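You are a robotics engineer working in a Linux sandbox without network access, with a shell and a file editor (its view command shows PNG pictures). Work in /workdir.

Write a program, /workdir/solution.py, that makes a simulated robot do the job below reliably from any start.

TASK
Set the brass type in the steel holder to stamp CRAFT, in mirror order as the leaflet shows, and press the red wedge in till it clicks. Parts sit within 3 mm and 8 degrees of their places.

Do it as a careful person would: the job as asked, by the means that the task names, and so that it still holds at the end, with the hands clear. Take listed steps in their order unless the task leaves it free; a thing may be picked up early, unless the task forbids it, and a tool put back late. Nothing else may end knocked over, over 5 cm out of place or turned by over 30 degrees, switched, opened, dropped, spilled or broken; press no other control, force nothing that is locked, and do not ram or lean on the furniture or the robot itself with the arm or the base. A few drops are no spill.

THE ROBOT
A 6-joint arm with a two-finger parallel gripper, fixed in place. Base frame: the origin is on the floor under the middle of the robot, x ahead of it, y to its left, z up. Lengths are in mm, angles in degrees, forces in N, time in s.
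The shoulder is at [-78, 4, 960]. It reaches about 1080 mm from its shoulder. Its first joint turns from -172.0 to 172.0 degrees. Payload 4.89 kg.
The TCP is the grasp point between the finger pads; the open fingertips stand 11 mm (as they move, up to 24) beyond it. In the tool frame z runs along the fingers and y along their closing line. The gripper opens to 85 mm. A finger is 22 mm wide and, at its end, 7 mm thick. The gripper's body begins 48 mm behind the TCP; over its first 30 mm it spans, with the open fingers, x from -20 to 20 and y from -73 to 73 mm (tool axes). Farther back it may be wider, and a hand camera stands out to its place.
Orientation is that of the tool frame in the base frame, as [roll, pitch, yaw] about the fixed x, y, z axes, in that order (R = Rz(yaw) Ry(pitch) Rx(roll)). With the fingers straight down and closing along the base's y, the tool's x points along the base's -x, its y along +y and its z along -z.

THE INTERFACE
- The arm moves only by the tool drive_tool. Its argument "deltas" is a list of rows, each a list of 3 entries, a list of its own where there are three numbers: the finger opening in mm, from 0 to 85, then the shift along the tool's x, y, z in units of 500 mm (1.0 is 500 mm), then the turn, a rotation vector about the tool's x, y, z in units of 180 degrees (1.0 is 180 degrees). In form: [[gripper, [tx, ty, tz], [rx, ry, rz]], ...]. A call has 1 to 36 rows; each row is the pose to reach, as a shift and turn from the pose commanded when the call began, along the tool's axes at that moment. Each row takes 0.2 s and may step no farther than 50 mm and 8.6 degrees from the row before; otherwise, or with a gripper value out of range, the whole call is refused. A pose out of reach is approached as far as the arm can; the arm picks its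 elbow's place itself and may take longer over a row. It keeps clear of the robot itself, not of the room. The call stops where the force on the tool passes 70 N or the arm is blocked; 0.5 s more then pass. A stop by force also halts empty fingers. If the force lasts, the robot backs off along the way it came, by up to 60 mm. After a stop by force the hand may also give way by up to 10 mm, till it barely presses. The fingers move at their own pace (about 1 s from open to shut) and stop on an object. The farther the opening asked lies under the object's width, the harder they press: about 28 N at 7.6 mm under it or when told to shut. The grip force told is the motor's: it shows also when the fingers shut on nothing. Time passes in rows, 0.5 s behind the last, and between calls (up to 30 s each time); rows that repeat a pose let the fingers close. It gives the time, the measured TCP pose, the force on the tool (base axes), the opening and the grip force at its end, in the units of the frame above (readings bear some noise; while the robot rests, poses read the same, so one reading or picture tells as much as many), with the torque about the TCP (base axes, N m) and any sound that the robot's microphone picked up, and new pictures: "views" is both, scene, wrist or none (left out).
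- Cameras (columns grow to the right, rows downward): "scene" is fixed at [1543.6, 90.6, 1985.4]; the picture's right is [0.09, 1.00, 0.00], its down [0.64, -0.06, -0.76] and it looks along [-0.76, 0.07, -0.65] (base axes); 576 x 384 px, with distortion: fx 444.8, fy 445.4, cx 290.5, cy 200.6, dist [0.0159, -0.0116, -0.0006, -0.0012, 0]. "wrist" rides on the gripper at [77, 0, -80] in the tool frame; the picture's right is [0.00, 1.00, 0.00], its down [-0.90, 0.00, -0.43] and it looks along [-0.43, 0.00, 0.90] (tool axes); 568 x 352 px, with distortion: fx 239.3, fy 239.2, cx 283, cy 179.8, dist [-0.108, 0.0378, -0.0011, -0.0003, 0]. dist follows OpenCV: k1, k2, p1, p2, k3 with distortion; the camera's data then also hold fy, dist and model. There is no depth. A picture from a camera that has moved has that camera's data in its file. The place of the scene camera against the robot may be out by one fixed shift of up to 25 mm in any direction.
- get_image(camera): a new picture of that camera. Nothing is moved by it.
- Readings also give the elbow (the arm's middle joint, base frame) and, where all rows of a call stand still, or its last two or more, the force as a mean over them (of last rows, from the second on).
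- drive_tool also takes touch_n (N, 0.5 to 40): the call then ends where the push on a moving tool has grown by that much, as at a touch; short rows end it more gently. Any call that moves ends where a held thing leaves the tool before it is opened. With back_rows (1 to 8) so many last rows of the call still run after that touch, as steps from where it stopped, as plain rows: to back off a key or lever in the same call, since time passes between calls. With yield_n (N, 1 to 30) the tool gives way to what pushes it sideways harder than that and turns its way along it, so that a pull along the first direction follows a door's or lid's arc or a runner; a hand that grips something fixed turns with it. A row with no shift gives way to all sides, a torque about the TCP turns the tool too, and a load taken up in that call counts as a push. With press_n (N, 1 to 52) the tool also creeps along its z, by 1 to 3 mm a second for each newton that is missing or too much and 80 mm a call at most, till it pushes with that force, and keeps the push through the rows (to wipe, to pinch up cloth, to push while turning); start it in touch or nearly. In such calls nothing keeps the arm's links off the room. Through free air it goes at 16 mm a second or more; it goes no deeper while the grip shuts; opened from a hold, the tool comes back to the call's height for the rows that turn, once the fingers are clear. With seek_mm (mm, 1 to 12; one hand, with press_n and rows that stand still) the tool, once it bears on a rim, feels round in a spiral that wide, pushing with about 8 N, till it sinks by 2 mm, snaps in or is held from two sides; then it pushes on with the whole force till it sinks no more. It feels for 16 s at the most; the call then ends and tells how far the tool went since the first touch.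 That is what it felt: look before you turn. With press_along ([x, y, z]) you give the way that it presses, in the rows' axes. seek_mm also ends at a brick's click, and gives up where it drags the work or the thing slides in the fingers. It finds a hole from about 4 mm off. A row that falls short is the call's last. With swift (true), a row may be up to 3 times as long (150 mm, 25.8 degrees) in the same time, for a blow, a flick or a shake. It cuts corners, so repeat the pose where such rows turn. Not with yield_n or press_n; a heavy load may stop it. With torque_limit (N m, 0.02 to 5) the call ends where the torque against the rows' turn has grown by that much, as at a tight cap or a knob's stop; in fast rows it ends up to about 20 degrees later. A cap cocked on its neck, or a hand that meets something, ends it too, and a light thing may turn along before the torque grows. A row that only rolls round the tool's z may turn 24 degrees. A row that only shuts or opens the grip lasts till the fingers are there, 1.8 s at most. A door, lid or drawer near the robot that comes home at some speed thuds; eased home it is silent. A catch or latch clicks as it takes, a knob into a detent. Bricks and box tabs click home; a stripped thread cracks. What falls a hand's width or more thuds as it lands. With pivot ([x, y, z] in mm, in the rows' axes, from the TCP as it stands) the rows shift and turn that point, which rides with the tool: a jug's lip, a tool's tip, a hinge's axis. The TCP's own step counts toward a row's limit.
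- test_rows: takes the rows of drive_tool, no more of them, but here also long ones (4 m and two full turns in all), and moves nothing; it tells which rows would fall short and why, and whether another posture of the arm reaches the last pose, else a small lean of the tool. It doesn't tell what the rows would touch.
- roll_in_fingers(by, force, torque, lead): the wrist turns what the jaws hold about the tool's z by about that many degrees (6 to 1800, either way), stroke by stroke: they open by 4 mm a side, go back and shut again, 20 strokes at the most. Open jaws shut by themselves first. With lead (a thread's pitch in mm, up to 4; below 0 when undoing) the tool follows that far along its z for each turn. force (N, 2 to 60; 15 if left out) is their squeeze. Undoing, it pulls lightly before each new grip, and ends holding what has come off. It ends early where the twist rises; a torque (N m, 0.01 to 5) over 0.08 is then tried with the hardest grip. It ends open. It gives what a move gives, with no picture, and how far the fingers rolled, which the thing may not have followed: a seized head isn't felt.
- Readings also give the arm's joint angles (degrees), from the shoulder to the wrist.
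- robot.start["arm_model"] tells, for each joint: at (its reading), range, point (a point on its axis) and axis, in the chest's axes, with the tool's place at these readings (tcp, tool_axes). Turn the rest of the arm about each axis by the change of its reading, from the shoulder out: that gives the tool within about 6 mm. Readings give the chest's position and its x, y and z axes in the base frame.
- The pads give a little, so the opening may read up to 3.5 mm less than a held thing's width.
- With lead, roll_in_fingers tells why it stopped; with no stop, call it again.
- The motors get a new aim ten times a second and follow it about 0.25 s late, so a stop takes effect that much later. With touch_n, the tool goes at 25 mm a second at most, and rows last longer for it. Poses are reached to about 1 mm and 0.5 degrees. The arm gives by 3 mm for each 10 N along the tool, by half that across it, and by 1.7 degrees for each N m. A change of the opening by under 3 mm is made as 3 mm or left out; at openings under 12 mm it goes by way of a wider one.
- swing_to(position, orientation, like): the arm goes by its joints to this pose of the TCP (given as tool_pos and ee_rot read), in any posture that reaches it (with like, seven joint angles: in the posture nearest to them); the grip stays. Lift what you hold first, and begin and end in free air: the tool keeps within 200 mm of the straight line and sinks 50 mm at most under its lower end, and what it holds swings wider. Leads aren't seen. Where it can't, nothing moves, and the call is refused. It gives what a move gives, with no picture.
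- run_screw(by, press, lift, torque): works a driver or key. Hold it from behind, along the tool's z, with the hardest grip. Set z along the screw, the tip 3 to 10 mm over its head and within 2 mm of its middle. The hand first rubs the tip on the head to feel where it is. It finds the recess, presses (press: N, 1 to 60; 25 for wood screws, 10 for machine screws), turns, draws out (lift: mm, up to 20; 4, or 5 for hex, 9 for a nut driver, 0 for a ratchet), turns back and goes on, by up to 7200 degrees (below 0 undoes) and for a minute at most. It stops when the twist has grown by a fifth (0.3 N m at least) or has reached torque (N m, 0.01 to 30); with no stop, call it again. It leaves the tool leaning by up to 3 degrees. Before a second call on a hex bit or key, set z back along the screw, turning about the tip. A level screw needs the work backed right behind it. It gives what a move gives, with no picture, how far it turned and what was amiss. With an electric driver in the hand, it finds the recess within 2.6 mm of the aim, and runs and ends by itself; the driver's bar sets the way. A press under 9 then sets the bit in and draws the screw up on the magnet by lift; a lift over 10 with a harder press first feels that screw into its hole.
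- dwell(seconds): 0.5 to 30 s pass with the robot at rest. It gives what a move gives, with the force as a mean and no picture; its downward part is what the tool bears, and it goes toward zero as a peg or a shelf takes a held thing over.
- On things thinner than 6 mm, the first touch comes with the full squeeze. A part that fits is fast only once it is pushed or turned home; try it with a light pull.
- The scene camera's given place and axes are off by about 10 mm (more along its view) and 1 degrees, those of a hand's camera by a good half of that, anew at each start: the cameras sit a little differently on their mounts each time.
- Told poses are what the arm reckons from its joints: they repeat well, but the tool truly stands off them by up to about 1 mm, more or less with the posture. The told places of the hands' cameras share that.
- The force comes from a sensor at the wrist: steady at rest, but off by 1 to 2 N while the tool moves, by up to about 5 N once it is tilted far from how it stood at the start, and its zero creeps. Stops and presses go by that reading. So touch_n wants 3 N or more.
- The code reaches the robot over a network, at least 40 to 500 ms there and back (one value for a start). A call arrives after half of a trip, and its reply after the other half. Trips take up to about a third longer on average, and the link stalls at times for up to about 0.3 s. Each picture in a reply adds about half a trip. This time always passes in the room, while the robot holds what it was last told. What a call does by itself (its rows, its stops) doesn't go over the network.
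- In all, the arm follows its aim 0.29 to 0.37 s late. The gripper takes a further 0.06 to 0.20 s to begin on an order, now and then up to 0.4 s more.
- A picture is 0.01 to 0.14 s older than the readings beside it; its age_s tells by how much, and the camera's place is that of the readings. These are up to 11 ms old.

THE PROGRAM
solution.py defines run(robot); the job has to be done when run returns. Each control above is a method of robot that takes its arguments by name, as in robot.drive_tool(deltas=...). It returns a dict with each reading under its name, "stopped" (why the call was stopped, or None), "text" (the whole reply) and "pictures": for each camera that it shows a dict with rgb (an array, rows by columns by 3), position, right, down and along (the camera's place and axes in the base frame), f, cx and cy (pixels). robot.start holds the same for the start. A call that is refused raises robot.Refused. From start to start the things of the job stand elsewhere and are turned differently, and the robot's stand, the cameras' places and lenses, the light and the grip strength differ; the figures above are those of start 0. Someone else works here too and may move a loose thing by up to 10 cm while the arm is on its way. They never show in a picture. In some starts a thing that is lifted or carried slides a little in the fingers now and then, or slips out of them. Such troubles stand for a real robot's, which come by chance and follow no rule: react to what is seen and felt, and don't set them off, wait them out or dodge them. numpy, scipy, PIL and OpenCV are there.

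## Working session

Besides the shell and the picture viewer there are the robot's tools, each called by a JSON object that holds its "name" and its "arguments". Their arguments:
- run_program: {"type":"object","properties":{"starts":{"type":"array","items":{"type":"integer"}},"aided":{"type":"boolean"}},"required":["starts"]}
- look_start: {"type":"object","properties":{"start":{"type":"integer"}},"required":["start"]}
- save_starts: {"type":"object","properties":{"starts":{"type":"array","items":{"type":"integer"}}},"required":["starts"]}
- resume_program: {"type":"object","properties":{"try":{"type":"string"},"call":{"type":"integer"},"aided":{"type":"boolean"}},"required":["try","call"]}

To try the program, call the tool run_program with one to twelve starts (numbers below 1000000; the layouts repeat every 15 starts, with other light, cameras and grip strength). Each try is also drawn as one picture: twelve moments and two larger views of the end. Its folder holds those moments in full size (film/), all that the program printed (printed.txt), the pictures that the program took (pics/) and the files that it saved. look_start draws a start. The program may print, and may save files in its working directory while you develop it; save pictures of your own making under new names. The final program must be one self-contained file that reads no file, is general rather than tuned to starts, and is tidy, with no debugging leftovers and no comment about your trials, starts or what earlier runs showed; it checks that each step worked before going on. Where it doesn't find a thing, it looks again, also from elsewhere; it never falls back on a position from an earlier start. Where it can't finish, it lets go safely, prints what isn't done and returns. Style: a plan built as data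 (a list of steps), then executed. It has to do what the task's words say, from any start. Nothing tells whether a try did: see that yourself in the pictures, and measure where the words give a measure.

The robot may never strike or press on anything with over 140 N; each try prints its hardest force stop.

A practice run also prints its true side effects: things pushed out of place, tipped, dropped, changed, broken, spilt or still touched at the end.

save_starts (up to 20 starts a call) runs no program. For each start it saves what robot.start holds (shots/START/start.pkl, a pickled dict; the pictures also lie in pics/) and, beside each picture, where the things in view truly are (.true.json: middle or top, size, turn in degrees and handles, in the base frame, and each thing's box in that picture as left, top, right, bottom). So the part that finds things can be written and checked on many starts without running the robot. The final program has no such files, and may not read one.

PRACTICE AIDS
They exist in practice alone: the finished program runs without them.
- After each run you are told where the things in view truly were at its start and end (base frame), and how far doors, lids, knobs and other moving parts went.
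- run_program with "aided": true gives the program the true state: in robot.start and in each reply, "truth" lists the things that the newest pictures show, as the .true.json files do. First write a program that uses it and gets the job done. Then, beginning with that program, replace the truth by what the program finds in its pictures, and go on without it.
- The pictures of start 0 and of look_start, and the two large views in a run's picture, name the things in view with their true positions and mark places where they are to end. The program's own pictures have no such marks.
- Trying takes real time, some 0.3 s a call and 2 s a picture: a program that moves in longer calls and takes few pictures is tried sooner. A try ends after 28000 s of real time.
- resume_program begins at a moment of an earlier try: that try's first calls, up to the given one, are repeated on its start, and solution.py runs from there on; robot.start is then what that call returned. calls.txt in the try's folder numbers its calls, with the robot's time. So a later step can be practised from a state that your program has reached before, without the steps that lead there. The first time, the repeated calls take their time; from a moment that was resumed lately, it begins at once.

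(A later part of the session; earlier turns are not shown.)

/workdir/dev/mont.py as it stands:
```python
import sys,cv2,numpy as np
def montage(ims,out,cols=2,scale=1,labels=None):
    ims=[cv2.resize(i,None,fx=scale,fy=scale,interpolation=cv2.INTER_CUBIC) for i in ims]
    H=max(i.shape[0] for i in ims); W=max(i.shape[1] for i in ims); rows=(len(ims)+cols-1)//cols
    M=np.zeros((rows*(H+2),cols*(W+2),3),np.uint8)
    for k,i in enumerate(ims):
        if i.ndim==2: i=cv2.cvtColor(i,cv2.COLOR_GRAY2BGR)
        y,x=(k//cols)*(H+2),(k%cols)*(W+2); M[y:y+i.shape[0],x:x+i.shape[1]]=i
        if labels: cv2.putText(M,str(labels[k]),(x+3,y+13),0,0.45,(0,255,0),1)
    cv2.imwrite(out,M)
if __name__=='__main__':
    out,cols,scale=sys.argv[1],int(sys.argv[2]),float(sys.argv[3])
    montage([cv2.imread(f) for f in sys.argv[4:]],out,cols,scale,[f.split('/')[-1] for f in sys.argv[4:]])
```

View /workdir/pics/m.png

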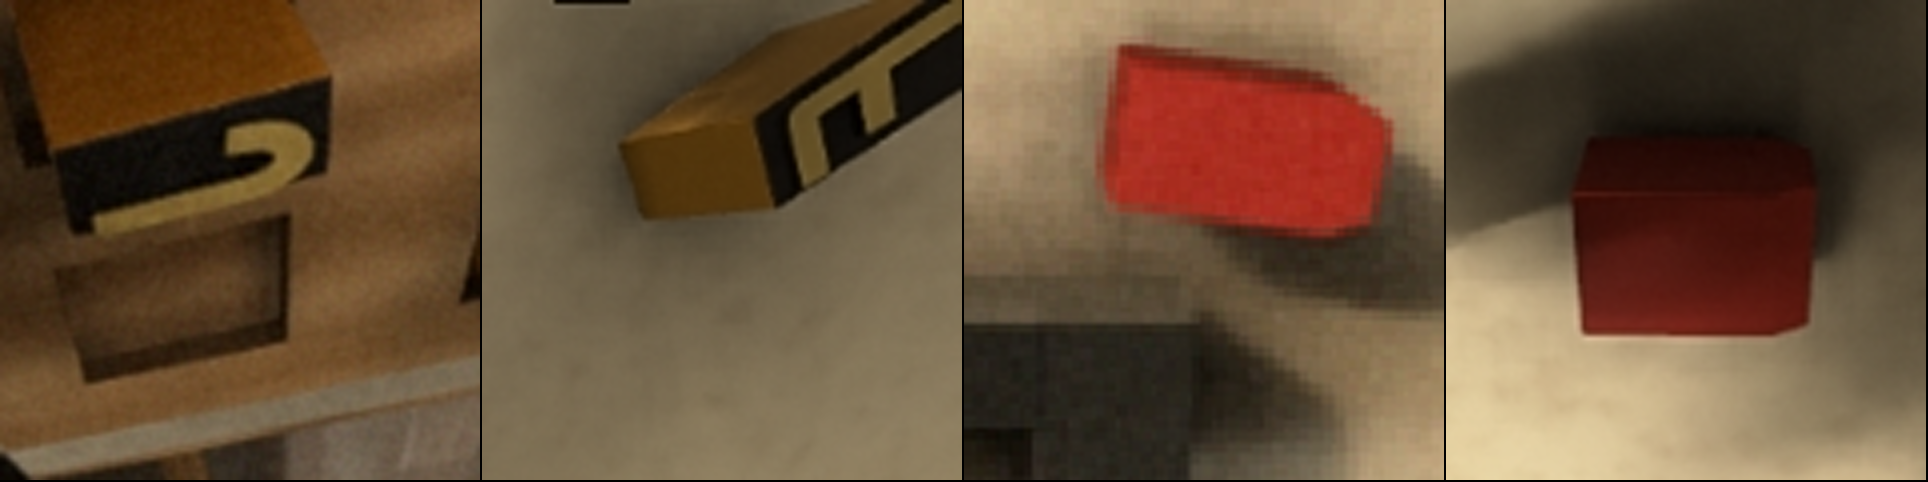

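```bash
cd /workdir && cat > dev/10_base.py <<'EOF'
"""Set the type CRAFT in the steel holder, mirrored, and lock it with the red wedge.

Lengths are in mm, angles in degrees, forces in N. A pose is a 4 x 4 matrix in the base frame.
"""
import itertools
from dataclasses import dataclass, field

import cv2
import numpy as np
from scipy import ndimage
from scipy.optimize import least_squares
from scipy.spatial.transform import Rotation

UP = np.array([0.0, 0.0, 1.0])


class Trouble(Exception):
    """A step did not work."""


# ---------------------------------------------------------------- poses

def shift(x=0.0, y=0.0, z=0.0):
    pose = np.eye(4)
    pose[:3, 3] = x, y, z
    return pose


def turn(x=0.0, y=0.0, z=0.0):
    """The turn by this rotation vector."""
    pose = np.eye(4)
    pose[:3, :3] = cv2.Rodrigues(np.radians([float(x), float(y), float(z)]))[0]
    return pose


def nudge(six):
    return shift(*six[:3]) @ turn(*six[3:6])


def inverse(pose):
    return np.linalg.inv(pose)


def place(pose, points):
    return np.asarray(points, float) @ pose[:3, :3].T + pose[:3, 3]


def rotvec(pose):
    return Rotation.from_matrix(pose[:3, :3]).as_rotvec(degrees=True)


def heading(vector):
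    return np.degrees(np.arctan2(vector[1], vector[0]))


def bearing(angle):
    return np.array([np.cos(np.radians(angle)), np.sin(np.radians(angle)), 0.0])


def wrap(angle):
    return (angle + 180) % 360 - 180


def norm(vector):
    return float(np.linalg.norm(vector))


def tilt(pose):
    """The angle between the pose's z and the vertical."""
    return np.degrees(np.arccos(np.clip(pose[2, 2], -1, 1)))


def hanging(yaw, lean=0.0):
    """Fingers down with the camera's side towards yaw; a lean above 0 raises the camera."""
    return turn(z=yaw) @ turn(x=180) @ turn(y=lean)


def yaw_and_swing(pose):
    """Splits a tool's orientation into a yaw and a swing about the tool's own x and y."""
    x, y, z, w = Rotation.from_matrix((pose @ turn(x=180))[:3, :3]).as_quat()
    yaw = np.degrees(2 * np.arctan2(z, w))
    return yaw, rotvec(inverse(hanging(yaw)) @ pose)


def corners(low, high):
    return np.array(list(itertools.product(*zip(low, high))), float)


# ---------------------------------------------------------------- the arm

OPEN = 85.0
PAD = 11.0              # half the width of a finger
ROW_MM, ROW_DEG, CALL_ROWS = 45.0, 8.0, 21


def fingertip(gap):
    """How far the fingertips stand beyond the TCP."""
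    return float(np.interp(gap, [0, 22, 40, 60, OPEN], [24, 23.6, 22.2, 18.5, 11]))


def tool_pose(reply):
    pose = shift(*reply["tool_pos"])
    pose[:3, :3] = Rotation.from_euler("xyz", reply["ee_rot"], degrees=True).as_matrix()
    return pose


class Arm:
    """Straight moves in the base frame, and what the joints allow."""

    def __init__(self, robot):
        self.robot = robot
        self.reply = robot.start
        self.aim = tool_pose(robot.start)
        self.opening = OPEN
        self.sounds = []
        model = robot.start["arm_model"]
        points = np.array(model["point"]) + robot.start["chest position"]
        tcp = np.array(model["tcp"]) + robot.start["chest position"]
        side, fingers = np.array(model["axis"][1]), np.array(model["axis"][6])
        wrist = points[6] + fingers * ((points[5] - points[6]) @ fingers)
        self.foot = points[0]
        self.upper = norm(np.cross(points[3] - points[1], side))
        self.fore = norm(np.cross(points[4] - points[3], side))
        self.offset = (wrist - self.foot) @ side
        self.link = norm(wrist - points[5])
        self.hand = norm(tcp - wrist)

    @property
    def pose(self):
        return tool_pose(self.reply)

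    @property
    def gap(self):
        return self.reply["finger_gap"]

    def outward(self, point):
        """The bearing and the distance of a point from the first joint's axis."""
        ray = np.asarray(point)[:2] - self.foot[:2]
        return heading(ray), norm(ray)

    def posture(self, pose):
        """Base, elbow, wrist and roll angles at a pose, and the middles of the wrist's housings."""
        fingers = pose[:3, 2]
        wrist = pose[:3, 3] - self.hand * fingers
        azimuth, radius = self.outward(wrist)
        base = azimuth - np.degrees(np.arcsin(min(1.0, self.offset / radius)))
        side = bearing(base + 90)
        link = np.cross(fingers, side)
        link /= norm(link)
        knuckle = wrist - self.link * link
        span = norm(knuckle - self.offset * side - self.foot)
        bend = (span ** 2 - self.upper ** 2 - self.fore ** 2) / (2 * self.upper * self.fore)
        elbow = np.degrees(np.arccos(np.clip(bend, -1, 1)))
        roll = np.degrees(np.arctan2(link @ pose[:3, 1], -link @ pose[:3, 0]))
        swivel = np.degrees(np.arccos(np.clip(fingers @ side, -1, 1)))
        return base, elbow, swivel, roll, np.array([wrist, knuckle, knuckle - self.offset * side])

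    def reaches(self, pose, least_bend=14.0):
        base, elbow, swivel, roll, _ = self.posture(pose)
        return abs(base) < 160 and least_bend <= elbow < 150 and 22 < swivel < 150 and abs(roll) < 170

    def within_reach(self, pose, least_bend):
        """The pose, drawn in towards the base as far as the elbow needs."""
        step = shift(*(-2 * bearing(self.outward(pose[:3, 3])[0])))
        for _ in range(200):
            if self.posture(pose)[1] >= least_bend:
                break
            pose = step @ pose
        return pose

    def line(self, start, goal, stride=ROW_MM):
        """Poses from start to goal, turning the way round that the last joint allows."""
        (yaw0, swing0), (yaw1, swing1) = yaw_and_swing(start), yaw_and_swing(goal)
        (base0, bend0, _, roll0, _), (base1, bend1, _, roll1, _) = self.posture(start), self.posture(goal)
        expected = (base1 - base0) - (roll1 - roll0)
        spin = expected + wrap(yaw1 - yaw0 - expected)
        way = goal[:3, 3] - start[:3, 3]
        count = int(max(1, np.ceil(norm(way) / stride), np.ceil((abs(spin) + norm(swing1 - swing0)) / ROW_DEG)))
        poses = []
        for part in np.arange(1, count + 1) / count:
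            pose = (shift(*(start[:3, 3] + part * way)) @ hanging(yaw0 + part * spin)
                    @ turn(*(swing0 + part * (swing1 - swing0))))
            poses.append(self.within_reach(pose, min(bend0, bend1, 25.0) - 3))
        return poses

    def follow(self, poses, opening=None, **options):
        """Drives through the poses. Returns why the arm stopped short, or None."""
        if opening is not None:
            self.opening = float(np.clip(opening, 0, OPEN))
        rows, last = [], self.aim
        for pose in poses:
            step = inverse(last) @ pose
            count = int(max(1, np.ceil(norm(step[:3, 3]) / (ROW_MM + 3))))
            rows += [last @ nudge(np.r_[step[:3, 3], rotvec(step)] * k / count) for k in range(1, count + 1)]
            last = pose
        for first in range(0, len(rows), CALL_ROWS):
            stop = self._call(rows[first:first + CALL_ROWS], options)
            if stop:
                return stop
        return None

    def _call(self, rows, options):
        steps = [inverse(self.aim) @ row for row in rows]
        deltas = [[self.opening, (step[:3, 3] / 500).tolist(), (rotvec(step) / 180).tolist()] for step in steps]
        self.reply = self.robot.drive_tool(deltas=deltas, **options)
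        if self.reply.get("heard"):
            self.sounds.append(str(self.reply["heard"]))
        stop = self.reply["stopped"] or ("out of reach" if "out of reach" in self.reply["text"] else None)
        if not stop:
            self.aim = rows[-1]
        elif "row's line" in stop and norm(rotvec(steps[-1])) < 0.01:
            way = rows[-1][:3, 3] - self.aim[:3, 3]
            got = (self.pose[:3, 3] - self.aim[:3, 3]) @ way / max(way @ way, 1e-9)
            self.aim = shift(*(way * got)) @ self.aim
        else:
            self.aim = self.pose
        return stop

    def move(self, goal, stride=ROW_MM, opening=None, **options):
        poses = self.line(self.aim, goal, stride)
        return self.follow(poses + poses[-1:], opening, **options)

    def slide(self, way, stride=ROW_MM, **options):
        """Shifts the tool by a vector of the base frame."""
        count = int(max(1, np.ceil(norm(way) / stride)))
        return self.follow([shift(*(way * k / count)) @ self.aim for k in range(1, count + 1)], **options)

    def feel(self, way, force=4.0, stride=1.0):
        """Creeps along a vector. Returns whether something was touched."""
        stop = self.slide(way, stride, touch_n=force)
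        return bool(stop) and "force" in stop

    def grip(self, opening):
        self.follow([self.aim] * 2, opening)
        return self.gap


# ---------------------------------------------------------------- pictures

class View:
    """A picture, and the camera that took it. mount is the camera's error of place, shared by its views."""

    def __init__(self, picture, mount=None, tool=None, gap=OPEN):
        self.rgb = np.asarray(picture["rgb"])[..., :3].astype(np.float32)
        self.told = shift(*picture["position"])
        axes = np.array([picture["right"], picture["down"], picture["along"]]).T
        self.told[:3, :3] = Rotation.from_matrix(axes).as_matrix()
        self.focal = np.array([picture["f"], picture.get("fy", picture["f"])], float)
        self.centre = np.array([picture["cx"], picture["cy"]], float)
        self.dist = np.array(picture.get("dist", np.zeros(5)), float)
        self.mount = np.zeros(6) if mount is None else mount
        self.tool, self.gap = tool, gap

    @property
    def pose(self):
        return self.told @ nudge(self.mount)

    @property
    def eye(self):
        return self.pose[:3, 3]

    def project(self, points, pose=None):
        pose = self.pose if pose is None else pose
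        local = (np.asarray(points, float) - pose[:3, 3]) @ pose[:3, :3]
        flat = local[..., :2] / np.maximum(local[..., 2:], 1e-3)
        x, y = np.clip(flat[..., 0], -9, 9), np.clip(flat[..., 1], -9, 9)
        k1, k2, p1, p2, k3 = self.dist
        r2 = np.minimum(x * x + y * y, 3.0)
        radial = 1 + r2 * (k1 + r2 * (k2 + r2 * k3))
        bent = np.stack([x * radial + 2 * p1 * x * y + p2 * (r2 + 2 * x * x),
                         y * radial + 2 * p2 * x * y + p1 * (r2 + 2 * y * y)], -1)
        return bent * self.focal + self.centre

    def ground(self, pixels, height):
        """The points at this height that the pixels show."""
        flat = (np.asarray(pixels, float).reshape(-1, 1, 2) - self.centre) / self.focal
        flat = cv2.undistortPoints(flat, np.eye(3), self.dist).reshape(-1, 2)
        rays = np.c_[flat, np.ones(len(flat))] @ self.pose[:3, :3].T
        return self.eye + rays * ((height - self.eye[2]) / np.minimum(rays[:, 2:], -1e-3))
EOF
cat > dev/collect.py <<'EOF'

import pickle
def run(robot):
    arm=Arm(robot); log=[]
    lens=inverse(arm.pose)@View(robot.start['pictures']['wrist']).told
    T={t['name']:t for t in robot.start['truth']}
    def snap(name):
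        o=robot.get_image(camera='wrist'); log.append((name,o,arm.reply))
        for t in o['truth']: T[t['name']]=t
        q=arm.reply['joint angles']; P=arm.posture(arm.pose)
        print(name,np.round(P[:4],1),q,np.round(arm.pose[:3,3]-arm.aim[:3,3],1),np.round(rotvec(inverse(arm.aim)@arm.pose),1))
    def go(p,g=None):
        s=arm.move(p,opening=g)
        if s: print('STOP',s)
    def look(name,target,yaw,lean,dist,off=0):
        for dy in (0,25,-25):
            R=hanging(yaw+dy,lean); cam=R@lens
            ray=(cam@turn(x=off))[:3,2]
            p=shift(*(np.array(target)-ray*dist-cam[:3,3]))@R
            p=arm.within_reach(p,22)
            if arm.reaches(p): break
        else: print('skip',name); return
        z=max(arm.aim[2,3],p[2,3],830)
        if arm.aim[2,3]<825: go(arm.within_reach(shift(z=830-arm.aim[2,3])@arm.aim,20))
        if p[2,3]<825: go(arm.within_reach(shift(z=830-p[2,3])@p,20))
        go(p); snap(name)
    names=['letter %s type'%c for c in 'craft']
    A=np.mean([T[n]['centre'] for n in names+['locking wedge']],0); az,r=arm.outward(A)
    go(arm.aim,0)
    for side in (1,-1):
        for k in (-1,0,1):
            p=arm.foot+bearing(az)*min(r,740)+bearing(az+90)*(130*k*side-40*side); p[2]=1000
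            for b in (0,1):
                go(arm.within_reach(shift(*(p+bearing(az+90)*60*side*(b-.5)))@hanging(az+90*side,10),25)); snap('survey')
    go(arm.aim,OPEN)
    n=min(names,key=lambda n:abs(arm.outward(T[n]['centre'])[1]-680)); c=np.array(T[n]['centre'])+[0,0,11]; az=arm.outward(c)[0]
    for yaw,lean,d,off in ((-135,0,150,0),(-45,20,150,0),(45,0,150,0),(135,20,150,0),(90,-15,200,20),(0,0,220,15),(-90,-15,200,20)):
        look('calib',c,az+180+yaw,lean,d,off)
    h=T['type holder']; c=np.array(h['centre'])+[0,0,12]
    for k in range(4): look('holder',c,h['yaw']+90*k,0,190 if k%2 else 175,12)
    for n in names:
        c=np.array(T[n]['centre'])+[0,0,11]; look(n,c,arm.outward(c)[0]+180,0,170,10)
    w=T['locking wedge']; c=np.array(w['centre']); az=arm.outward(c)[0]
    look('wedge',c,az+180,0,170,10)
    s=min((90,-90),key=lambda s:abs(wrap(w['yaw']+s-az-180)))
    look('wedge',c,w['yaw']+s,-15,130,0)
    look('wedge',c,w['yaw']+s,-25,110,-8)
    pickle.dump((robot.start,log),open('log.pkl','wb'))
EOF
cat dev/10_base.py dev/collect.py > solution.py; python3 -c "
import pickle,numpy as np
exec(open('dev/10_base.py').read())
class R: start=pickle.load(open('shots/0/start.pkl','rb'))
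a=Arm(R); print(a.upper,a.fore,a.offset,a.link,a.hand)
for l in pickle.load(open('runs/003_start0/log.pkl','rb'))[:9]:
    P=tool_pose(l[2]); y,s=yaw_and_swing(P); print(np.round(a.posture(P)[:4],1),l[2]['joint angles'],round(y,1),s.round(1))
"
```

```text
424.95688065248146 392.0496120463722 133.9428854733592 100.01596062269456 242.02087241159273
[ 48.2  44.9  65.3 -41. ] [48.2, 52.4, 0.0, 44.9, 123.0, 65.3, -41.0] -85.1 [  0.  -35.1   0. ]
[ 57.4  12.3  69.6 -32.1] [57.4, 69.9, 0.0, 12.7, 111.6, 69.5, -32.2] -85.1 [  0. -35.   0.]
[ 57.   33.7  72.  -34.2] [56.9, 64.0, 0.0, 33.9, 122.3, 72.0, -34.1] -85.0 [ -0.1 -29.9  -0. ]
[47.5 24.5 89.9 28.5] [47.5, 70.8, 0.0, 24.7, 95.3, 89.9, 28.5] 199.0 [0.1 0.3 0. ]
[49.9 49.9 97.6 30. ] [49.8, 61.1, 0.0, 50.0, 124.0, 97.5, 30.0] 199.0 [  0.  -14.9   0. ]
[ 48.6  26.5  90.  -60.2] [48.6, 70.0, 0.0, 26.5, 96.4, 90.0, -60.2] -71.2 [ 0. -0. -0.]
[ 44.1  47.5  76.7 -63.9] [44.1, 60.8, 0.0, 47.6, 115.0, 76.7, -63.9] -71.2 [  0.1 -14.8   0. ]
[ 47.1  34.6  89.9 118. ] [47.1, 65.9, 0.0, 34.7, 100.5, 89.8, 118.1] 109.1 [0.1 0.1 0. ]
[57.1 43.7 89.9 37.4] [57.1, 62.8, 0.0, 43.8, 106.6, 90.0, 37.4] 199.7 [-0.1 -0.   0. ]
```

{"name": "run_program", "arguments": {"starts": [1,2,3], "aided": true}}

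```text
start 1: the program ran to its end; ended at 115 s after 79 calls; force stops 0; side effects: none; picture: runs/005_start1/film.png
truly, at the start (base frame, mm): type holder middle [268.0, 764.0, 752.0], turned 5.0 degrees; letter c type middle [152.0, 883.0, 752.0], turned 84.0 degrees; letter r type middle [218.0, 903.0, 752.0], turned -148.0 degrees; letter a type middle [197.0, 618.0, 752.0], turned 144.0 degrees; letter f type middle [69.0, 568.0, 752.0], turned -31.0 degrees; letter t type middle [242.0, 667.0, 752.0], turned 176.0 degrees; locking wedge middle [366.0, 656.0, 748.0], turned -142.0 degrees; letter e type middle [72.0, 715.0, 762.0], turned 0.0 degrees; type board middle [95.0, 740.0, 747.0], turned 0.0 degrees; letter j type middle [118.0, 815.0, 762.0], turned 0.0 degrees
truly, at the end (base frame, mm): type holder middle [268.0, 764.0, 752.0], turned 5.0 degrees; letter c type middle [152.0, 883.0, 752.0], turned 84.0 degrees; letter r type middle [218.0, 903.0, 752.0], turned -148.0 degrees; letter a type middle [260.0, 613.0, 752.0], turned 143.0 degrees; letter f type middle [69.0, 568.0, 752.0], turned -31.0 degrees; letter t type middle [242.0, 667.0, 752.0], turned 176.0 degrees; locking wedge middle [366.0, 656.0, 748.0], turned -142.0 degrees; type board middle [95.0, 740.0, 747.0], turned 0.0 degrees; letter j type middle [118.0, 815.0, 762.0], turned 0.0 degrees; letter e type middle [72.0, 715.0, 762.0], turned 0.0 degrees; letter g type middle [72.0, 765.0, 762.0], turned -180.0 degrees; cracked strap middle [594.0, 964.0, 746.0], turned 8.0 degrees; leaflet middle [239.0, 1049.0, 873.0], turned 0.0 degrees
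91.9] [ 0.4 -0.7  0.1] [ 0.1 -0.1 -0. ]
survey [ 71.9  67.8  99.8 -96.6] [71.9, 33.6, 0.0, 67.8, 102.6, 99.8, -96.7] [ 0.1 -0.1  0. ] [ 0.1 -0.1 -0. ]
survey [  66.3   68.3   99.7 -102.3] [66.3, 33.5, 0.0, 68.2, 103.9, 99.6, -102.3] [ 0.7 -0.3  0.1] [ 0.1 -0.1 -0. ]
survey [  61.7   67.3   99.5 -106.9] [61.7, 34.2, 0.0, 67.4, 104.5, 99.5, -106.9] [ 0.2  0.  -0.3] [ 0.  -0.1 -0. ]
calib [ 62.7  90.   90.  123.1] [62.7, 37.3, 0.0, 90.0, 127.2, 90.0, 123.0] [ 0.2 -0.2  0.1] [ 0.1 -0.1  0.1]
calib [58.8 68.1 80.3 27.7] [58.8, 48.3, 0.0, 68.1, 98.7, 80.3, 27.7] [-0.3 -0.1  0.3] [-0.1  0.1  0.1]
calib [ 64.4  86.2  89.8 -55.1] [64.4, 39.3, 0.0, 86.3, 125.5, 89.8, -55.1] [-0.1  0.2 -0. ] [-0.2 -0.1  0.2]
calib [  69.7  103.1  102.6 -141.6] [69.7, 35.5, 0.0, 103.1, 154.0, 102.6, -141.6] [-0.2  0.  -0.1] [-0.  -0.2  0.1]
calib [  60.4   84.5   75.3 -104.7] [60.4, 33.2, 0.0, 84.5, 113.9, 75.3, -104.8] [0.1 0.1 0.3] [ 0.1 -0.2  0. ]
calib [ 64.1  76.4  90.  -10.7] [64.1, 37.2, 0.0, 76.5, 113.6, 90.0, -10.7] [ 0.2 -0.1  0.2] [ 0.  -0.  -0.1]
calib [ 66.7  85.4 104.8  81.9] [66.7, 33.7, 0.0, 85.4, 121.4, 104.9, 81.9] [-0.4  0.1  0.1] [-0.1 -0.   0.2]
holder [  67.4   66.7   90.1 -117.6] [67.4, 46.7, 0.0, 66.6, 113.1, 90.1, -117.6] [-0.1 -0.5 -0.3] [-0.2  0.  -0. ]
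holder [ 63.7  70.9  89.8 148.7] [63.7, 43.1, 0.0, 70.8, 113.8, 89.8, 148.7] [ 0.1 -0.2  0.3] [ 0.2  0.1 -0. ]
holder [62.7 60.1 89.9 57.9] [62.7, 50.1, 0.0, 60.2, 110.1, 89.8, 57.9] [-0.  -0.   0.1] [0.1 0.2 0.2]
holder [ 66.2  53.9  90.2 -28.6] [66.2, 52.3, 0.0, 53.9, 106.0, 90.2, -28.5] [-0.1 -0.4 -0.4] [0.1 0.3 0.2]
letter c type [75.5 23.1 89.9 -8.6] [75.4, 69.6, 0.0, 23.3, 92.7, 89.9, -8.6] [-0.5 -0.   0.1] [-0.1  0.1 -0. ]
letter r type [71.5 23.2 90.  -8.6] [71.5, 69.7, 0.0, 22.9, 92.6, 90.0, -8.6] [ 0.1 -0.6 -0.1] [ 0. -0. -0.]
letter a type [ 60.4  90.1  89.7 -11.8] [60.4, 34.3, 0.0, 90.1, 124.4, 89.8, -11.8] [-0.3 -0.3  0.4] [-0.3  0.  -0.3]
letter f type [ 76.1 104.2  89.8 -12.9] [76.1, 25.9, 0.0, 104.2, 129.9, 89.9, -12.9] [-0.   0.1 -0. ] [-0.2  0.2  0.1]
letter t type [ 63.9  80.6  89.9 -10.7] [64.0, 39.8, 0.0, 80.5, 120.2, 89.9, -10.7] [ 0.5 -0.6 -0.1] [-0.1 -0.   0.1]
wedge [ 54.7  74.   89.8 -10.4] [54.7, 44.7, 0.0, 73.9, 118.6, 89.8, -10.4] [-0.2 -0.9 -0.1] [-0.2  0.  -0.1]
wedge [ 50.2  87.1  75.2 -77.4] [50.2, 43.1, 0.0, 87.1, 133.3, 75.3, -77.5] [ 0.1  0.  -0.1] [-0.1 -0.1 -0. ]
wedge [ 46.9  90.7  65.4 -80.2] [46.9, 45.2, 0.0, 90.6, 139.8, 65.4, -80.3] [-0.6 -0.1 -0.1] [-0.1  0.1  0. ]

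start 2: the program ran to its end; ended at 127 s after 78 calls; force stops 0; side effects: none; picture: runs/005_start2/film.png
truly, at the start (base frame, mm): type holder middle [792.0, -264.0, 752.0], turned -178.0 degrees; letter c type middle [832.0, -66.0, 752.0], turned 157.0 degrees; letter r type middle [909.0, -259.0, 752.0], turned 72.0 degrees; letter a type middle [905.0, -392.0, 752.0], turned -123.0 degrees; letter f type middle [977.0, -85.0, 752.0], turned 14.0 degrees; letter t type middle [666.0, -236.0, 752.0], turned 142.0 degrees; locking wedge middle [875.0, -341.0, 748.0], turned 11.0 degrees; letter e type middle [815.0, -122.0, 762.0], turned -90.0 degrees; type board middle [840.0, -145.0, 747.0], turned -90.0 degrees; letter g type middle [865.0, -122.0, 762.0], turned 90.0 degrees
truly, at the end (base frame, mm): type holder middle [792.0, -264.0, 752.0], turned -178.0 degrees; letter r type middle [909.0, -259.0, 752.0], turned 72.0 degrees; letter a type middle [905.0, -392.0, 752.0], turned -123.0 degrees; letter t type middle [666.0, -236.0, 752.0], turned 142.0 degrees; locking wedge middle [875.0, -341.0, 748.0], turned 11.0 degrees; leaflet middle [1070.0, -327.0, 873.0], turned -90.0 degrees; type board middle [840.0, -145.0, 747.0], turned -90.0 degrees; cracked strap middle [1064.0, -644.0, 746.0], turned -82.0 degrees; scrap tray middle [1060.0, -750.0, 752.0], turned -90.0 degrees
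survey [-22.4  65.3  99.9 -96.6] [-22.4, 35.1, 0.0, 65.4, 101.5, 100.0, -96.6] [-0.   0.5  0.2] [-0.1  0.  -0.2]
survey [ -27.8   65.8   99.8 -102.2] [-27.8, 35.0, 0.0, 65.8, 102.8, 99.8, -102.1] [ 0.6  0.2 -0.1] [-0.1  0.  -0.2]
survey [ -32.4   65.    99.6 -106.8] [-32.4, 35.6, 0.0, 65.0, 103.4, 99.7, -106.8] [ 0.2 -0.1 -0.2] [-0.1  0.  -0.2]
calib [-34.1  97.7  90.1 122.1] [-34.1, 33.0, 0.0, 97.7, 130.7, 90.1, 122.1] [ 0.   0.  -0.1] [-0.  -0.1 -0.1]
calib [-38.   77.5  80.7  26.8] [-38.0, 43.2, 0.0, 77.6, 103.1, 80.7, 26.8] [ 0.   0.2 -0.2] [ 0.   0.  -0.1]
calib [-32.3  94.9  89.8 -56. ] [-32.3, 34.7, 0.0, 94.8, 129.6, 89.8, -55.9] [-0.2  0.1 -0. ] [ 0.  -0.2  0. ]
calib [ -26.8  110.7  102.5 -142.1] [-26.8, 31.7, 0.0, 110.7, 158.1, 102.4, -142.1] [0.1 0.3 0.1] [0.1 0.  0.2]
calib [ -36.5   92.8   75.4 -105.6] [-36.5, 28.1, 0.0, 92.7, 116.8, 75.5, -105.6] [ 0.   0.2 -0.3] [ 0.  -0.1  0.1]
calib [-32.4  85.1  90.2 -11.2] [-32.4, 32.1, 0.0, 85.1, 117.1, 90.2, -11.2] [-0.1 -0.5 -0.7] [ 0.2  0.1 -0.1]
calib [-29.7  93.  105.   81.2] [-29.7, 29.1, 0.0, 93.0, 124.3, 105.0, 81.2] [-0.   0.  -0.2] [ 0.1 -0.2 -0.1]
holder [-28.3  58.2  90.  -30.2] [-28.3, 51.1, 0.0, 58.3, 109.4, 90.0, -30.2] [ 0.   0.  -0.3] [-0.1  0.1  0.1]
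holder [ -27.7   69.7   90.  -119.9] [-27.7, 43.7, 0.0, 69.8, 113.5, 89.9, -119.9] [-0.3  0.3  0.2] [ 0.   0.  -0.2]
holder [-31.3  75.2  90.  146.6] [-31.3, 42.0, 0.0, 75.3, 117.3, 90.0, 146.6] [-0.  -0.  -0.1] [ 0.   0.  -0.1]
holder [-31.8  63.1  89.9  56.2] [-31.7, 47.4, 0.0, 63.1, 110.6, 90.0, 56.2] [ 0.1 -0.  -0.5] [-0.1  0.  -0. ]
letter c type [-14.3  60.1  90.   -9.7] [-14.3, 50.8, 0.0, 60.2, 110.9, 90.0, -9.7] [ 0.4  0.7 -0.3] [ 0.   0.  -0.3]
letter r type [-25.4  21.2  89.9  -8.6] [-25.4, 70.6, 0.0, 21.2, 91.6, 90.0, -8.6] [ 0.8  1.  -0.4] [-0.1  0.2 -0.2]
letter a type [-33.3  21.4  89.9  -8.5] [-33.3, 70.5, 0.0, 21.4, 91.7, 89.9, -8.6] [ 0.7  0.6 -0.5] [-0.1  0.2 -0.1]
letter f type [-13.8  22.4  89.8  -8.6] [-13.8, 70.0, 0.0, 22.4, 92.3, 89.8, -8.6] [ 0.5  0.1 -0.1] [-0.2  0.  -0.1]
letter t type [-32.6  88.9  89.8 -11.6] [-32.6, 35.0, 0.0, 88.9, 123.7, 89.9, -11.6] [-0.1  0.   0.2] [-0.2  0.1 -0.3]
wedge [-31.2  22.4  89.7  -8.6] [-31.2, 71.1, 0.0, 22.4, 93.3, 89.8, -8.6] [ 0.1  0.8 -0.2] [-0.3  0.1 -0.1]
wedge [-28.8  47.1 101.3  49.2] [-28.8, 63.9, 0.0, 47.2, 120.8, 101.3, 49.3] [ 0.4  0.3 -0.2] [-0.1  0.1  0. ]
wedge [-26.6  53.4 109.5  49.6] [-26.6, 64.7, 0.0, 53.4, 133.8, 109.5, 49.6] [ 0.4  0.3 -0.4] [ 0.1  0.1 -0.1]

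start 3: the program ran to its end; ended at 112 s after 77 calls; force stops 0; side effects: none; picture: runs/005_start3/film.png
truly, at the start (base frame, mm): type holder middle [348.0, 737.0, 752.0], turned 128.0 degrees; letter c type middle [186.0, 566.0, 752.0], turned -47.0 degrees; letter r type middle [233.0, 597.0, 752.0], turned 7.0 degrees; letter a type middle [482.0, 758.0, 752.0], turned 64.0 degrees; letter f type middle [414.0, 609.0, 752.0], turned 60.0 degrees; letter t type middle [499.0, 673.0, 752.0], turned 131.0 degrees; locking wedge middle [312.0, 610.0, 748.0], turned 54.0 degrees; letter e type middle [172.0, 715.0, 762.0], turned 0.0 degrees; letter g type middle [172.0, 765.0, 762.0], turned -180.0 degrees; type board middle [195.0, 740.0, 747.0], turned 0.0 degrees; letter j type middle [218.0, 815.0, 762.0], turned 0.0 degrees
truly, at the end (base frame, mm): type holder middle [348.0, 737.0, 752.0], turned 128.0 degrees; letter c type middle [186.0, 566.0, 752.0], turned -47.0 degrees; letter r type middle [233.0, 597.0, 752.0], turned 7.0 degrees; letter a type middle [482.0, 758.0, 752.0], turned 64.0 degrees; letter f type middle [414.0, 609.0, 752.0], turned 60.0 degrees; letter t type middle [499.0, 673.0, 752.0], turned 131.0 degrees; locking wedge middle [312.0, 610.0, 748.0], turned 54.0 degrees; letter e type middle [172.0, 715.0, 762.0], turned 0.0 degrees; type board middle [195.0, 740.0, 747.0], turned 0.0 degrees; letter g type middle [172.0, 765.0, 762.0], turned -180.0 degrees; letter j type middle [218.0, 815.0, 762.0], turned 0.0 degrees; leaflet middle [401.0, 980.0, 873.0], turned -1.0 degrees
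1, -91.9] [-0.3 -0.4  0.5] [ 0.1  0.1 -0.1]
survey [ 58.4  74.5 100.  -96.9] [58.4, 29.4, 0.0, 74.4, 105.2, 100.0, -96.9] [0.1 0.4 0.3] [ 0.1  0.1 -0.1]
survey [  52.7   75.1   99.8 -102.7] [52.7, 29.2, 0.0, 75.1, 106.6, 99.8, -102.7] [-0.2  0.2  0.1] [ 0.1  0.1 -0.1]
survey [  47.9   74.4   99.6 -107.6] [47.9, 29.9, 0.0, 74.3, 107.3, 99.6, -107.6] [-0.4  0.3 -0.1] [ 0.1  0.1 -0.1]
calib [ 48.   87.7  90.1 123.3] [48.0, 38.6, 0.0, 87.8, 126.5, 90.1, 123.3] [-0.1 -0.2  0.1] [-0.2 -0.   0.1]
calib [44.1 65.1 80.3 27.7] [44.1, 49.9, 0.0, 65.0, 97.5, 80.3, 27.7] [-0.  -0.   0.3] [-0.1 -0.2 -0.2]
calib [ 49.7  83.6  90.  -55. ] [49.7, 40.8, 0.0, 83.5, 124.3, 90.0, -55.0] [ 0.1 -0.   0.1] [0.  0.  0.1]
calib [  55.   100.9  102.9 -141.9] [55.0, 36.8, 0.0, 100.9, 153.3, 102.9, -141.9] [0.2 0.  0.3] [-0.   0.2 -0.3]
calib [  45.8   81.6   75.4 -104.4] [45.8, 34.9, 0.0, 81.6, 112.8, 75.3, -104.3] [ 0.5  0.4 -0. ] [-0.1 -0.1  0.1]
calib [ 49.4  73.5  90.1 -10.3] [49.4, 38.9, 0.0, 73.4, 112.5, 90.0, -10.3] [0.4 0.4 0.1] [ 0.1 -0.1  0.1]
calib [ 51.9  82.6 104.9  81.6] [51.9, 35.4, 0.0, 82.5, 119.9, 104.8, 81.6] [ 0.3  0.1 -0.1] [ 0.1 -0.  -0.2]
holder [ 56.4  68.5  90.2 108.3] [56.4, 45.7, 0.0, 68.5, 114.0, 90.1, 108.3] [-0.1 -0.   0.2] [ 0.1 -0.2 -0.1]
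holder [58.1 55.5 90.2 20. ] [58.1, 51.5, 0.0, 55.4, 107.0, 90.1, 20.0] [-0.5 -0.2 -0. ] [ 0.1 -0.2 -0.1]
holder [ 61.3  58.6  89.9 -66.8] [61.3, 50.9, 0.0, 58.6, 109.6, 89.9, -66.7] [-0.2 -0.1  0.4] [-0.  -0.1 -0.1]
holder [  59.8   70.4   89.9 -158.5] [59.8, 43.4, 0.0, 70.4, 114.0, 89.9, -158.5] [ 0.5 -0.  -0.1] [ 0.1  0.1 -0.3]
letter c type [ 64.6 102.4  89.8 -12.8] [64.6, 27.1, 0.0, 102.4, 129.6, 89.7, -12.9] [ 0.4 -0.5 -0.1] [-0.2 -0.1  0. ]
letter r type [ 61.8  94.6  89.8 -12.2] [61.8, 31.8, 0.0, 94.5, 126.3, 89.8, -12.2] [0.4 0.  0.5] [-0.2 -0.1 -0.2]
letter a type [52.2 23.1 89.8 -8.6] [52.2, 69.6, 0.0, 23.1, 92.6, 89.8, -8.6] [ 0.4 -0.1  0.4] [-0.2  0.1  0.1]
letter f type [ 49.3  77.8  90.1 -10.4] [49.3, 41.3, 0.0, 77.7, 119.1, 90.1, -10.4] [-0.3 -0.4  0.1] [ 0.1 -0.1  0.1]
letter t type [47.6 51.5 90.1 -9.4] [47.7, 55.3, 0.0, 51.4, 106.6, 90.2, -9.3] [-0.5 -0.3  0.5] [ 0.1  0.1 -0.1]
wedge [ 56.3  87.7  90.  -11.4] [56.3, 37.3, 0.0, 87.7, 125.0, 90.0, -11.4] [ 0.2 -0.4 -0.2] [ 0.   0.  -0.2]
wedge [ 51.2  97.4  75.  -93. ] [51.2, 37.1, 0.0, 97.3, 133.8, 75.0, -93.0] [0.1 0.2 0.1] [ 0.1 -0.  -0.2]
wedge [ 47.5  98.7  65.1 -97.3] [47.5, 40.0, 0.0, 98.7, 135.6, 65.1, -97.3] [ 0.5 -0.2  0.1] [-0.1 -0.1 -0.1]
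```

```bash
cd /workdir; ls runs; cat runs/*_start2/printed.txt | cut -c1-150; python3 -c "
import pickle,sys,cv2,numpy as np,glob
sys.path.insert(0,'dev')
from mont import montage
s,L=pickle.load(open(glob.glob('runs/*_start2/log.pkl')[0],'rb'))
im=lambda l:l[1]['pictures']['wrist']['rgb'][...,::-1]
L=L[0:12:2]+L[12:]
montage([im(l) for l in L],'pics/m.png',5,.62,[l[0] for l in L])
"
```

```text
002_start0
003_start0
004_start13
005_start1
005_start2
005_start3
survey [-44.   54.6  81.2  61.6] [-44.0, 40.6, 0.0, 54.6, 90.5, 81.2, 61.6] [-0.2  0.   0. ] [ 0.  0. -0.]
survey [-39.9  59.2  80.9  65.6] [-39.9, 38.1, 0.0, 59.1, 93.1, 80.9, 65.6] [ 0.2  0.4 -0.1] [ 0.  -0.  -0.1]
survey [-34.9  63.   80.5  70.7] [-34.9, 35.9, 0.0, 62.9, 95.5, 80.6, 70.7] [ 0.   0.7 -0.3] [ 0.   0.  -0.1]
survey [-30.4  64.6  80.3  75.3] [-30.4, 35.0, 0.0, 64.6, 97.0, 80.3, 75.3] [0.3 0.4 0.1] [ 0.  -0.  -0.1]
survey [-25.   65.1  80.1  80.7] [-25.0, 34.7, 0.0, 65.3, 98.3, 80.1, 80.7] [-0.   0.4  0.1] [ 0.1 -0.  -0.1]
survey [-20.3  64.4  80.   85.5] [-20.4, 35.4, 0.0, 64.5, 99.0, 80.0, 85.5] [ 0.1  0.3 -0.8] [ 0.1 -0.  -0.1]
survey [ -7.8  55.2 100.  -81.8] [-7.8, 40.7, 0.0, 55.3, 94.5, 99.9, -81.9] [-0.3  0.2 -0.4] [-0.2  0.1 -0.2]
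survey [-12.3  59.7 100.  -86.4] [-12.3, 38.2, 0.0, 59.8, 97.2, 100.0, -86.4] [ 0.1 -0.1  0.2] [-0.2  0.  -0.2]
survey [-17.7  63.5 100.  -91.9] [-17.7, 36.1, 0.0, 63.5, 99.8, 100.0, -91.9] [-0.1  0.2  0.3] [-0.1  0.  -0.2]
survey [-22.4  65.3  99.9 -96.6] [-22.4, 35.1, 0.0, 65.4, 101.5, 100.0, -96.6] [-0.   0.5  0.2] [-0.1  0.  -0.2]
survey [ -27.8   65.8   99.8 -102.2] [-27.8, 35.0, 0.0, 65.8, 102.8, 99.8, -102.1] [ 0.6  0.2 -0.1] [-0.1  0.  -0.2]
survey [ -32.4   65.    99.6 -106.8] [-32.4, 35.6, 0.0, 65.0, 103.4, 99.7, -106.8] [ 0.2 -0.1 -0.2] [-0.1  0.  -0.2]
calib [-34.1  97.7  90.1 122.1] [-34.1, 33.0, 0.0, 97.7, 130.7, 90.1, 122.1] [ 0.   0.  -0.1] [-0.  -0.1 -0.1]
calib [-38.   77.5  80.7  26.8] [-38.0, 43.2, 0.0, 77.6, 103.1, 80.7, 26.8] [ 0.   0.2 -0.2] [ 0.   0.  -0.1]
calib [-32.3  94.9  89.8 -56. ] [-32.3, 34.7, 0.0, 94.8, 129.6, 89.8, -55.9] [-0.2  0.1 -0. ] [ 0.  -0.2  0. ]
calib [ -26.8  110.7  102.5 -142.1] [-26.8, 31.7, 0.0, 110.7, 158.1, 102.4, -142.1] [0.1 0.3 0.1] [0.1 0.  0.2]
calib [ -36.5   92.8   75.4 -105.6] [-36.5, 28.1, 0.0, 92.7, 116.8, 75.5, -105.6] [ 0.   0.2 -0.3] [ 0.  -0.1  0.1]
calib [-32.4  85.1  90.2 -11.2] [-32.4, 32.1, 0.0, 85.1, 117.1, 90.2, -11.2] [-0.1 -0.5 -0.7] [ 0.2  0.1 -0.1]
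calib [-29.7  93.  105.   81.2] [-29.7, 29.1, 0.0, 93.0, 124.3, 105.0, 81.2] [-0.   0.  -0.2] [ 0.1 -0.2 -0.1]
holder [-28.3  58.2  90.  -30.2] [-28.3, 51.1, 0.0, 58.3, 109.4, 90.0, -30.2] [ 0.   0.  -0.3] [-0.1  0.1  0.1]
holder [ -27.7   69.7   90.  -119.9] [-27.7, 43.7, 0.0, 69.8, 113.5, 89.9, -119.9] [-0.3  0.3  0.2] [ 0.   0.  -0.2]
holder [-31.3  75.2  90.  146.6] [-31.3, 42.0, 0.0, 75.3, 117.3, 90.0, 146.6] [-0.  -0.  -0.1] [ 0.   0.  -0.1]
holder [-31.8  63.1  89.9  56.2] [-31.7, 47.4, 0.0, 63.1, 110.6, 90.0, 56.2] [ 0.1 -0.  -0.5] [-0.1  0.  -0. ]
letter c type [-14.3  60.1  90.   -9.7] [-14.3, 50.8, 0.0, 60.2, 110.9, 90.0, -9.7] [ 0.4  0.7 -0.3] [ 0.   0.  -0.3]
letter r type [-25.4  21.2  89.9  -8.6] [-25.4, 70.6, 0.0, 21.2, 91.6, 90.0, -8.6] [ 0.8  1.  -0.4] [-0.1  0.2 -0.2]
letter a type [-33.3  21.4  89.9  -8.5] [-33.3, 70.5, 0.0, 21.4, 91.7, 89.9, -8.6] [ 0.7  0.6 -0.5] [-0.1  0.2 -0.1]
letter f type [-13.8  22.4  89.8  -8.6] [-13.8, 70.0, 0.0, 22.4, 92.3, 89.8, -8.6] [ 0.5  0.1 -0.1] [-0.2  0.  -0.1]
letter t type [-32.6  88.9  89.8 -11.6] [-32.6, 35.0, 0.0, 88.9, 123.7, 89.9, -11.6] [-0.1  0.   0.2] [-0.2  0.1 -0.3]
wedge [-31.2  22.4  89.7  -8.6] [-31.2, 71.1, 0.0, 22.4, 93.3, 89.8, -8.6] [ 0.1  0.8 -0.2] [-0.3  0.1 -0.1]
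wedge [-28.8  47.1 101.3  49.2] [-28.8, 63.9, 0.0, 47.2, 120.8, 101.3, 49.3] [ 0.4  0.3 -0.2] [-0.1  0.1  0. ]
wedge [-26.6  53.4 109.5  49.6] [-26.6, 64.7, 0.0, 53.4, 133.8, 109.5, 49.6] [ 0.4  0.3 -0.4] [ 0.1  0.1 -0.1]
```

View /workdir/pics/m.png

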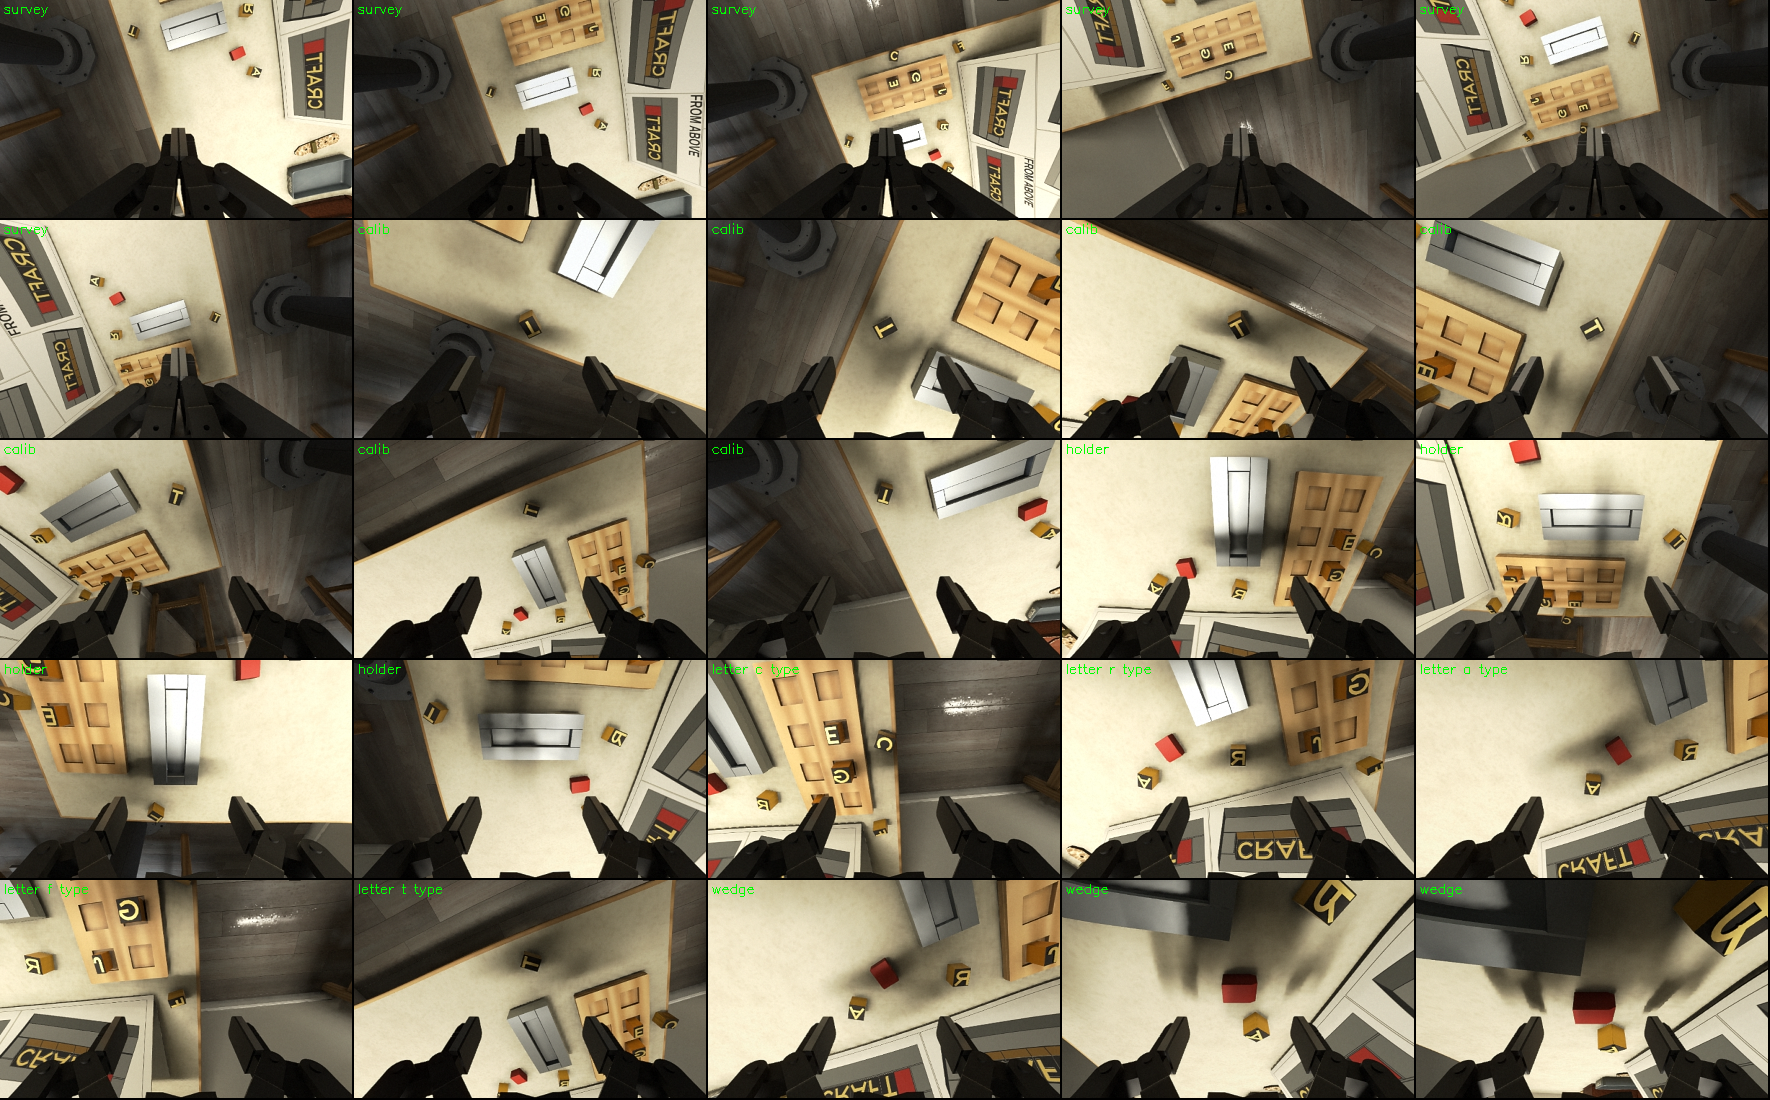

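```bash
cd /workdir; sed -i '/print(name,np.round(P/d' dev/collect.py; cat dev/10_base.py dev/collect.py > solution.py
```

```text
(no output)
```

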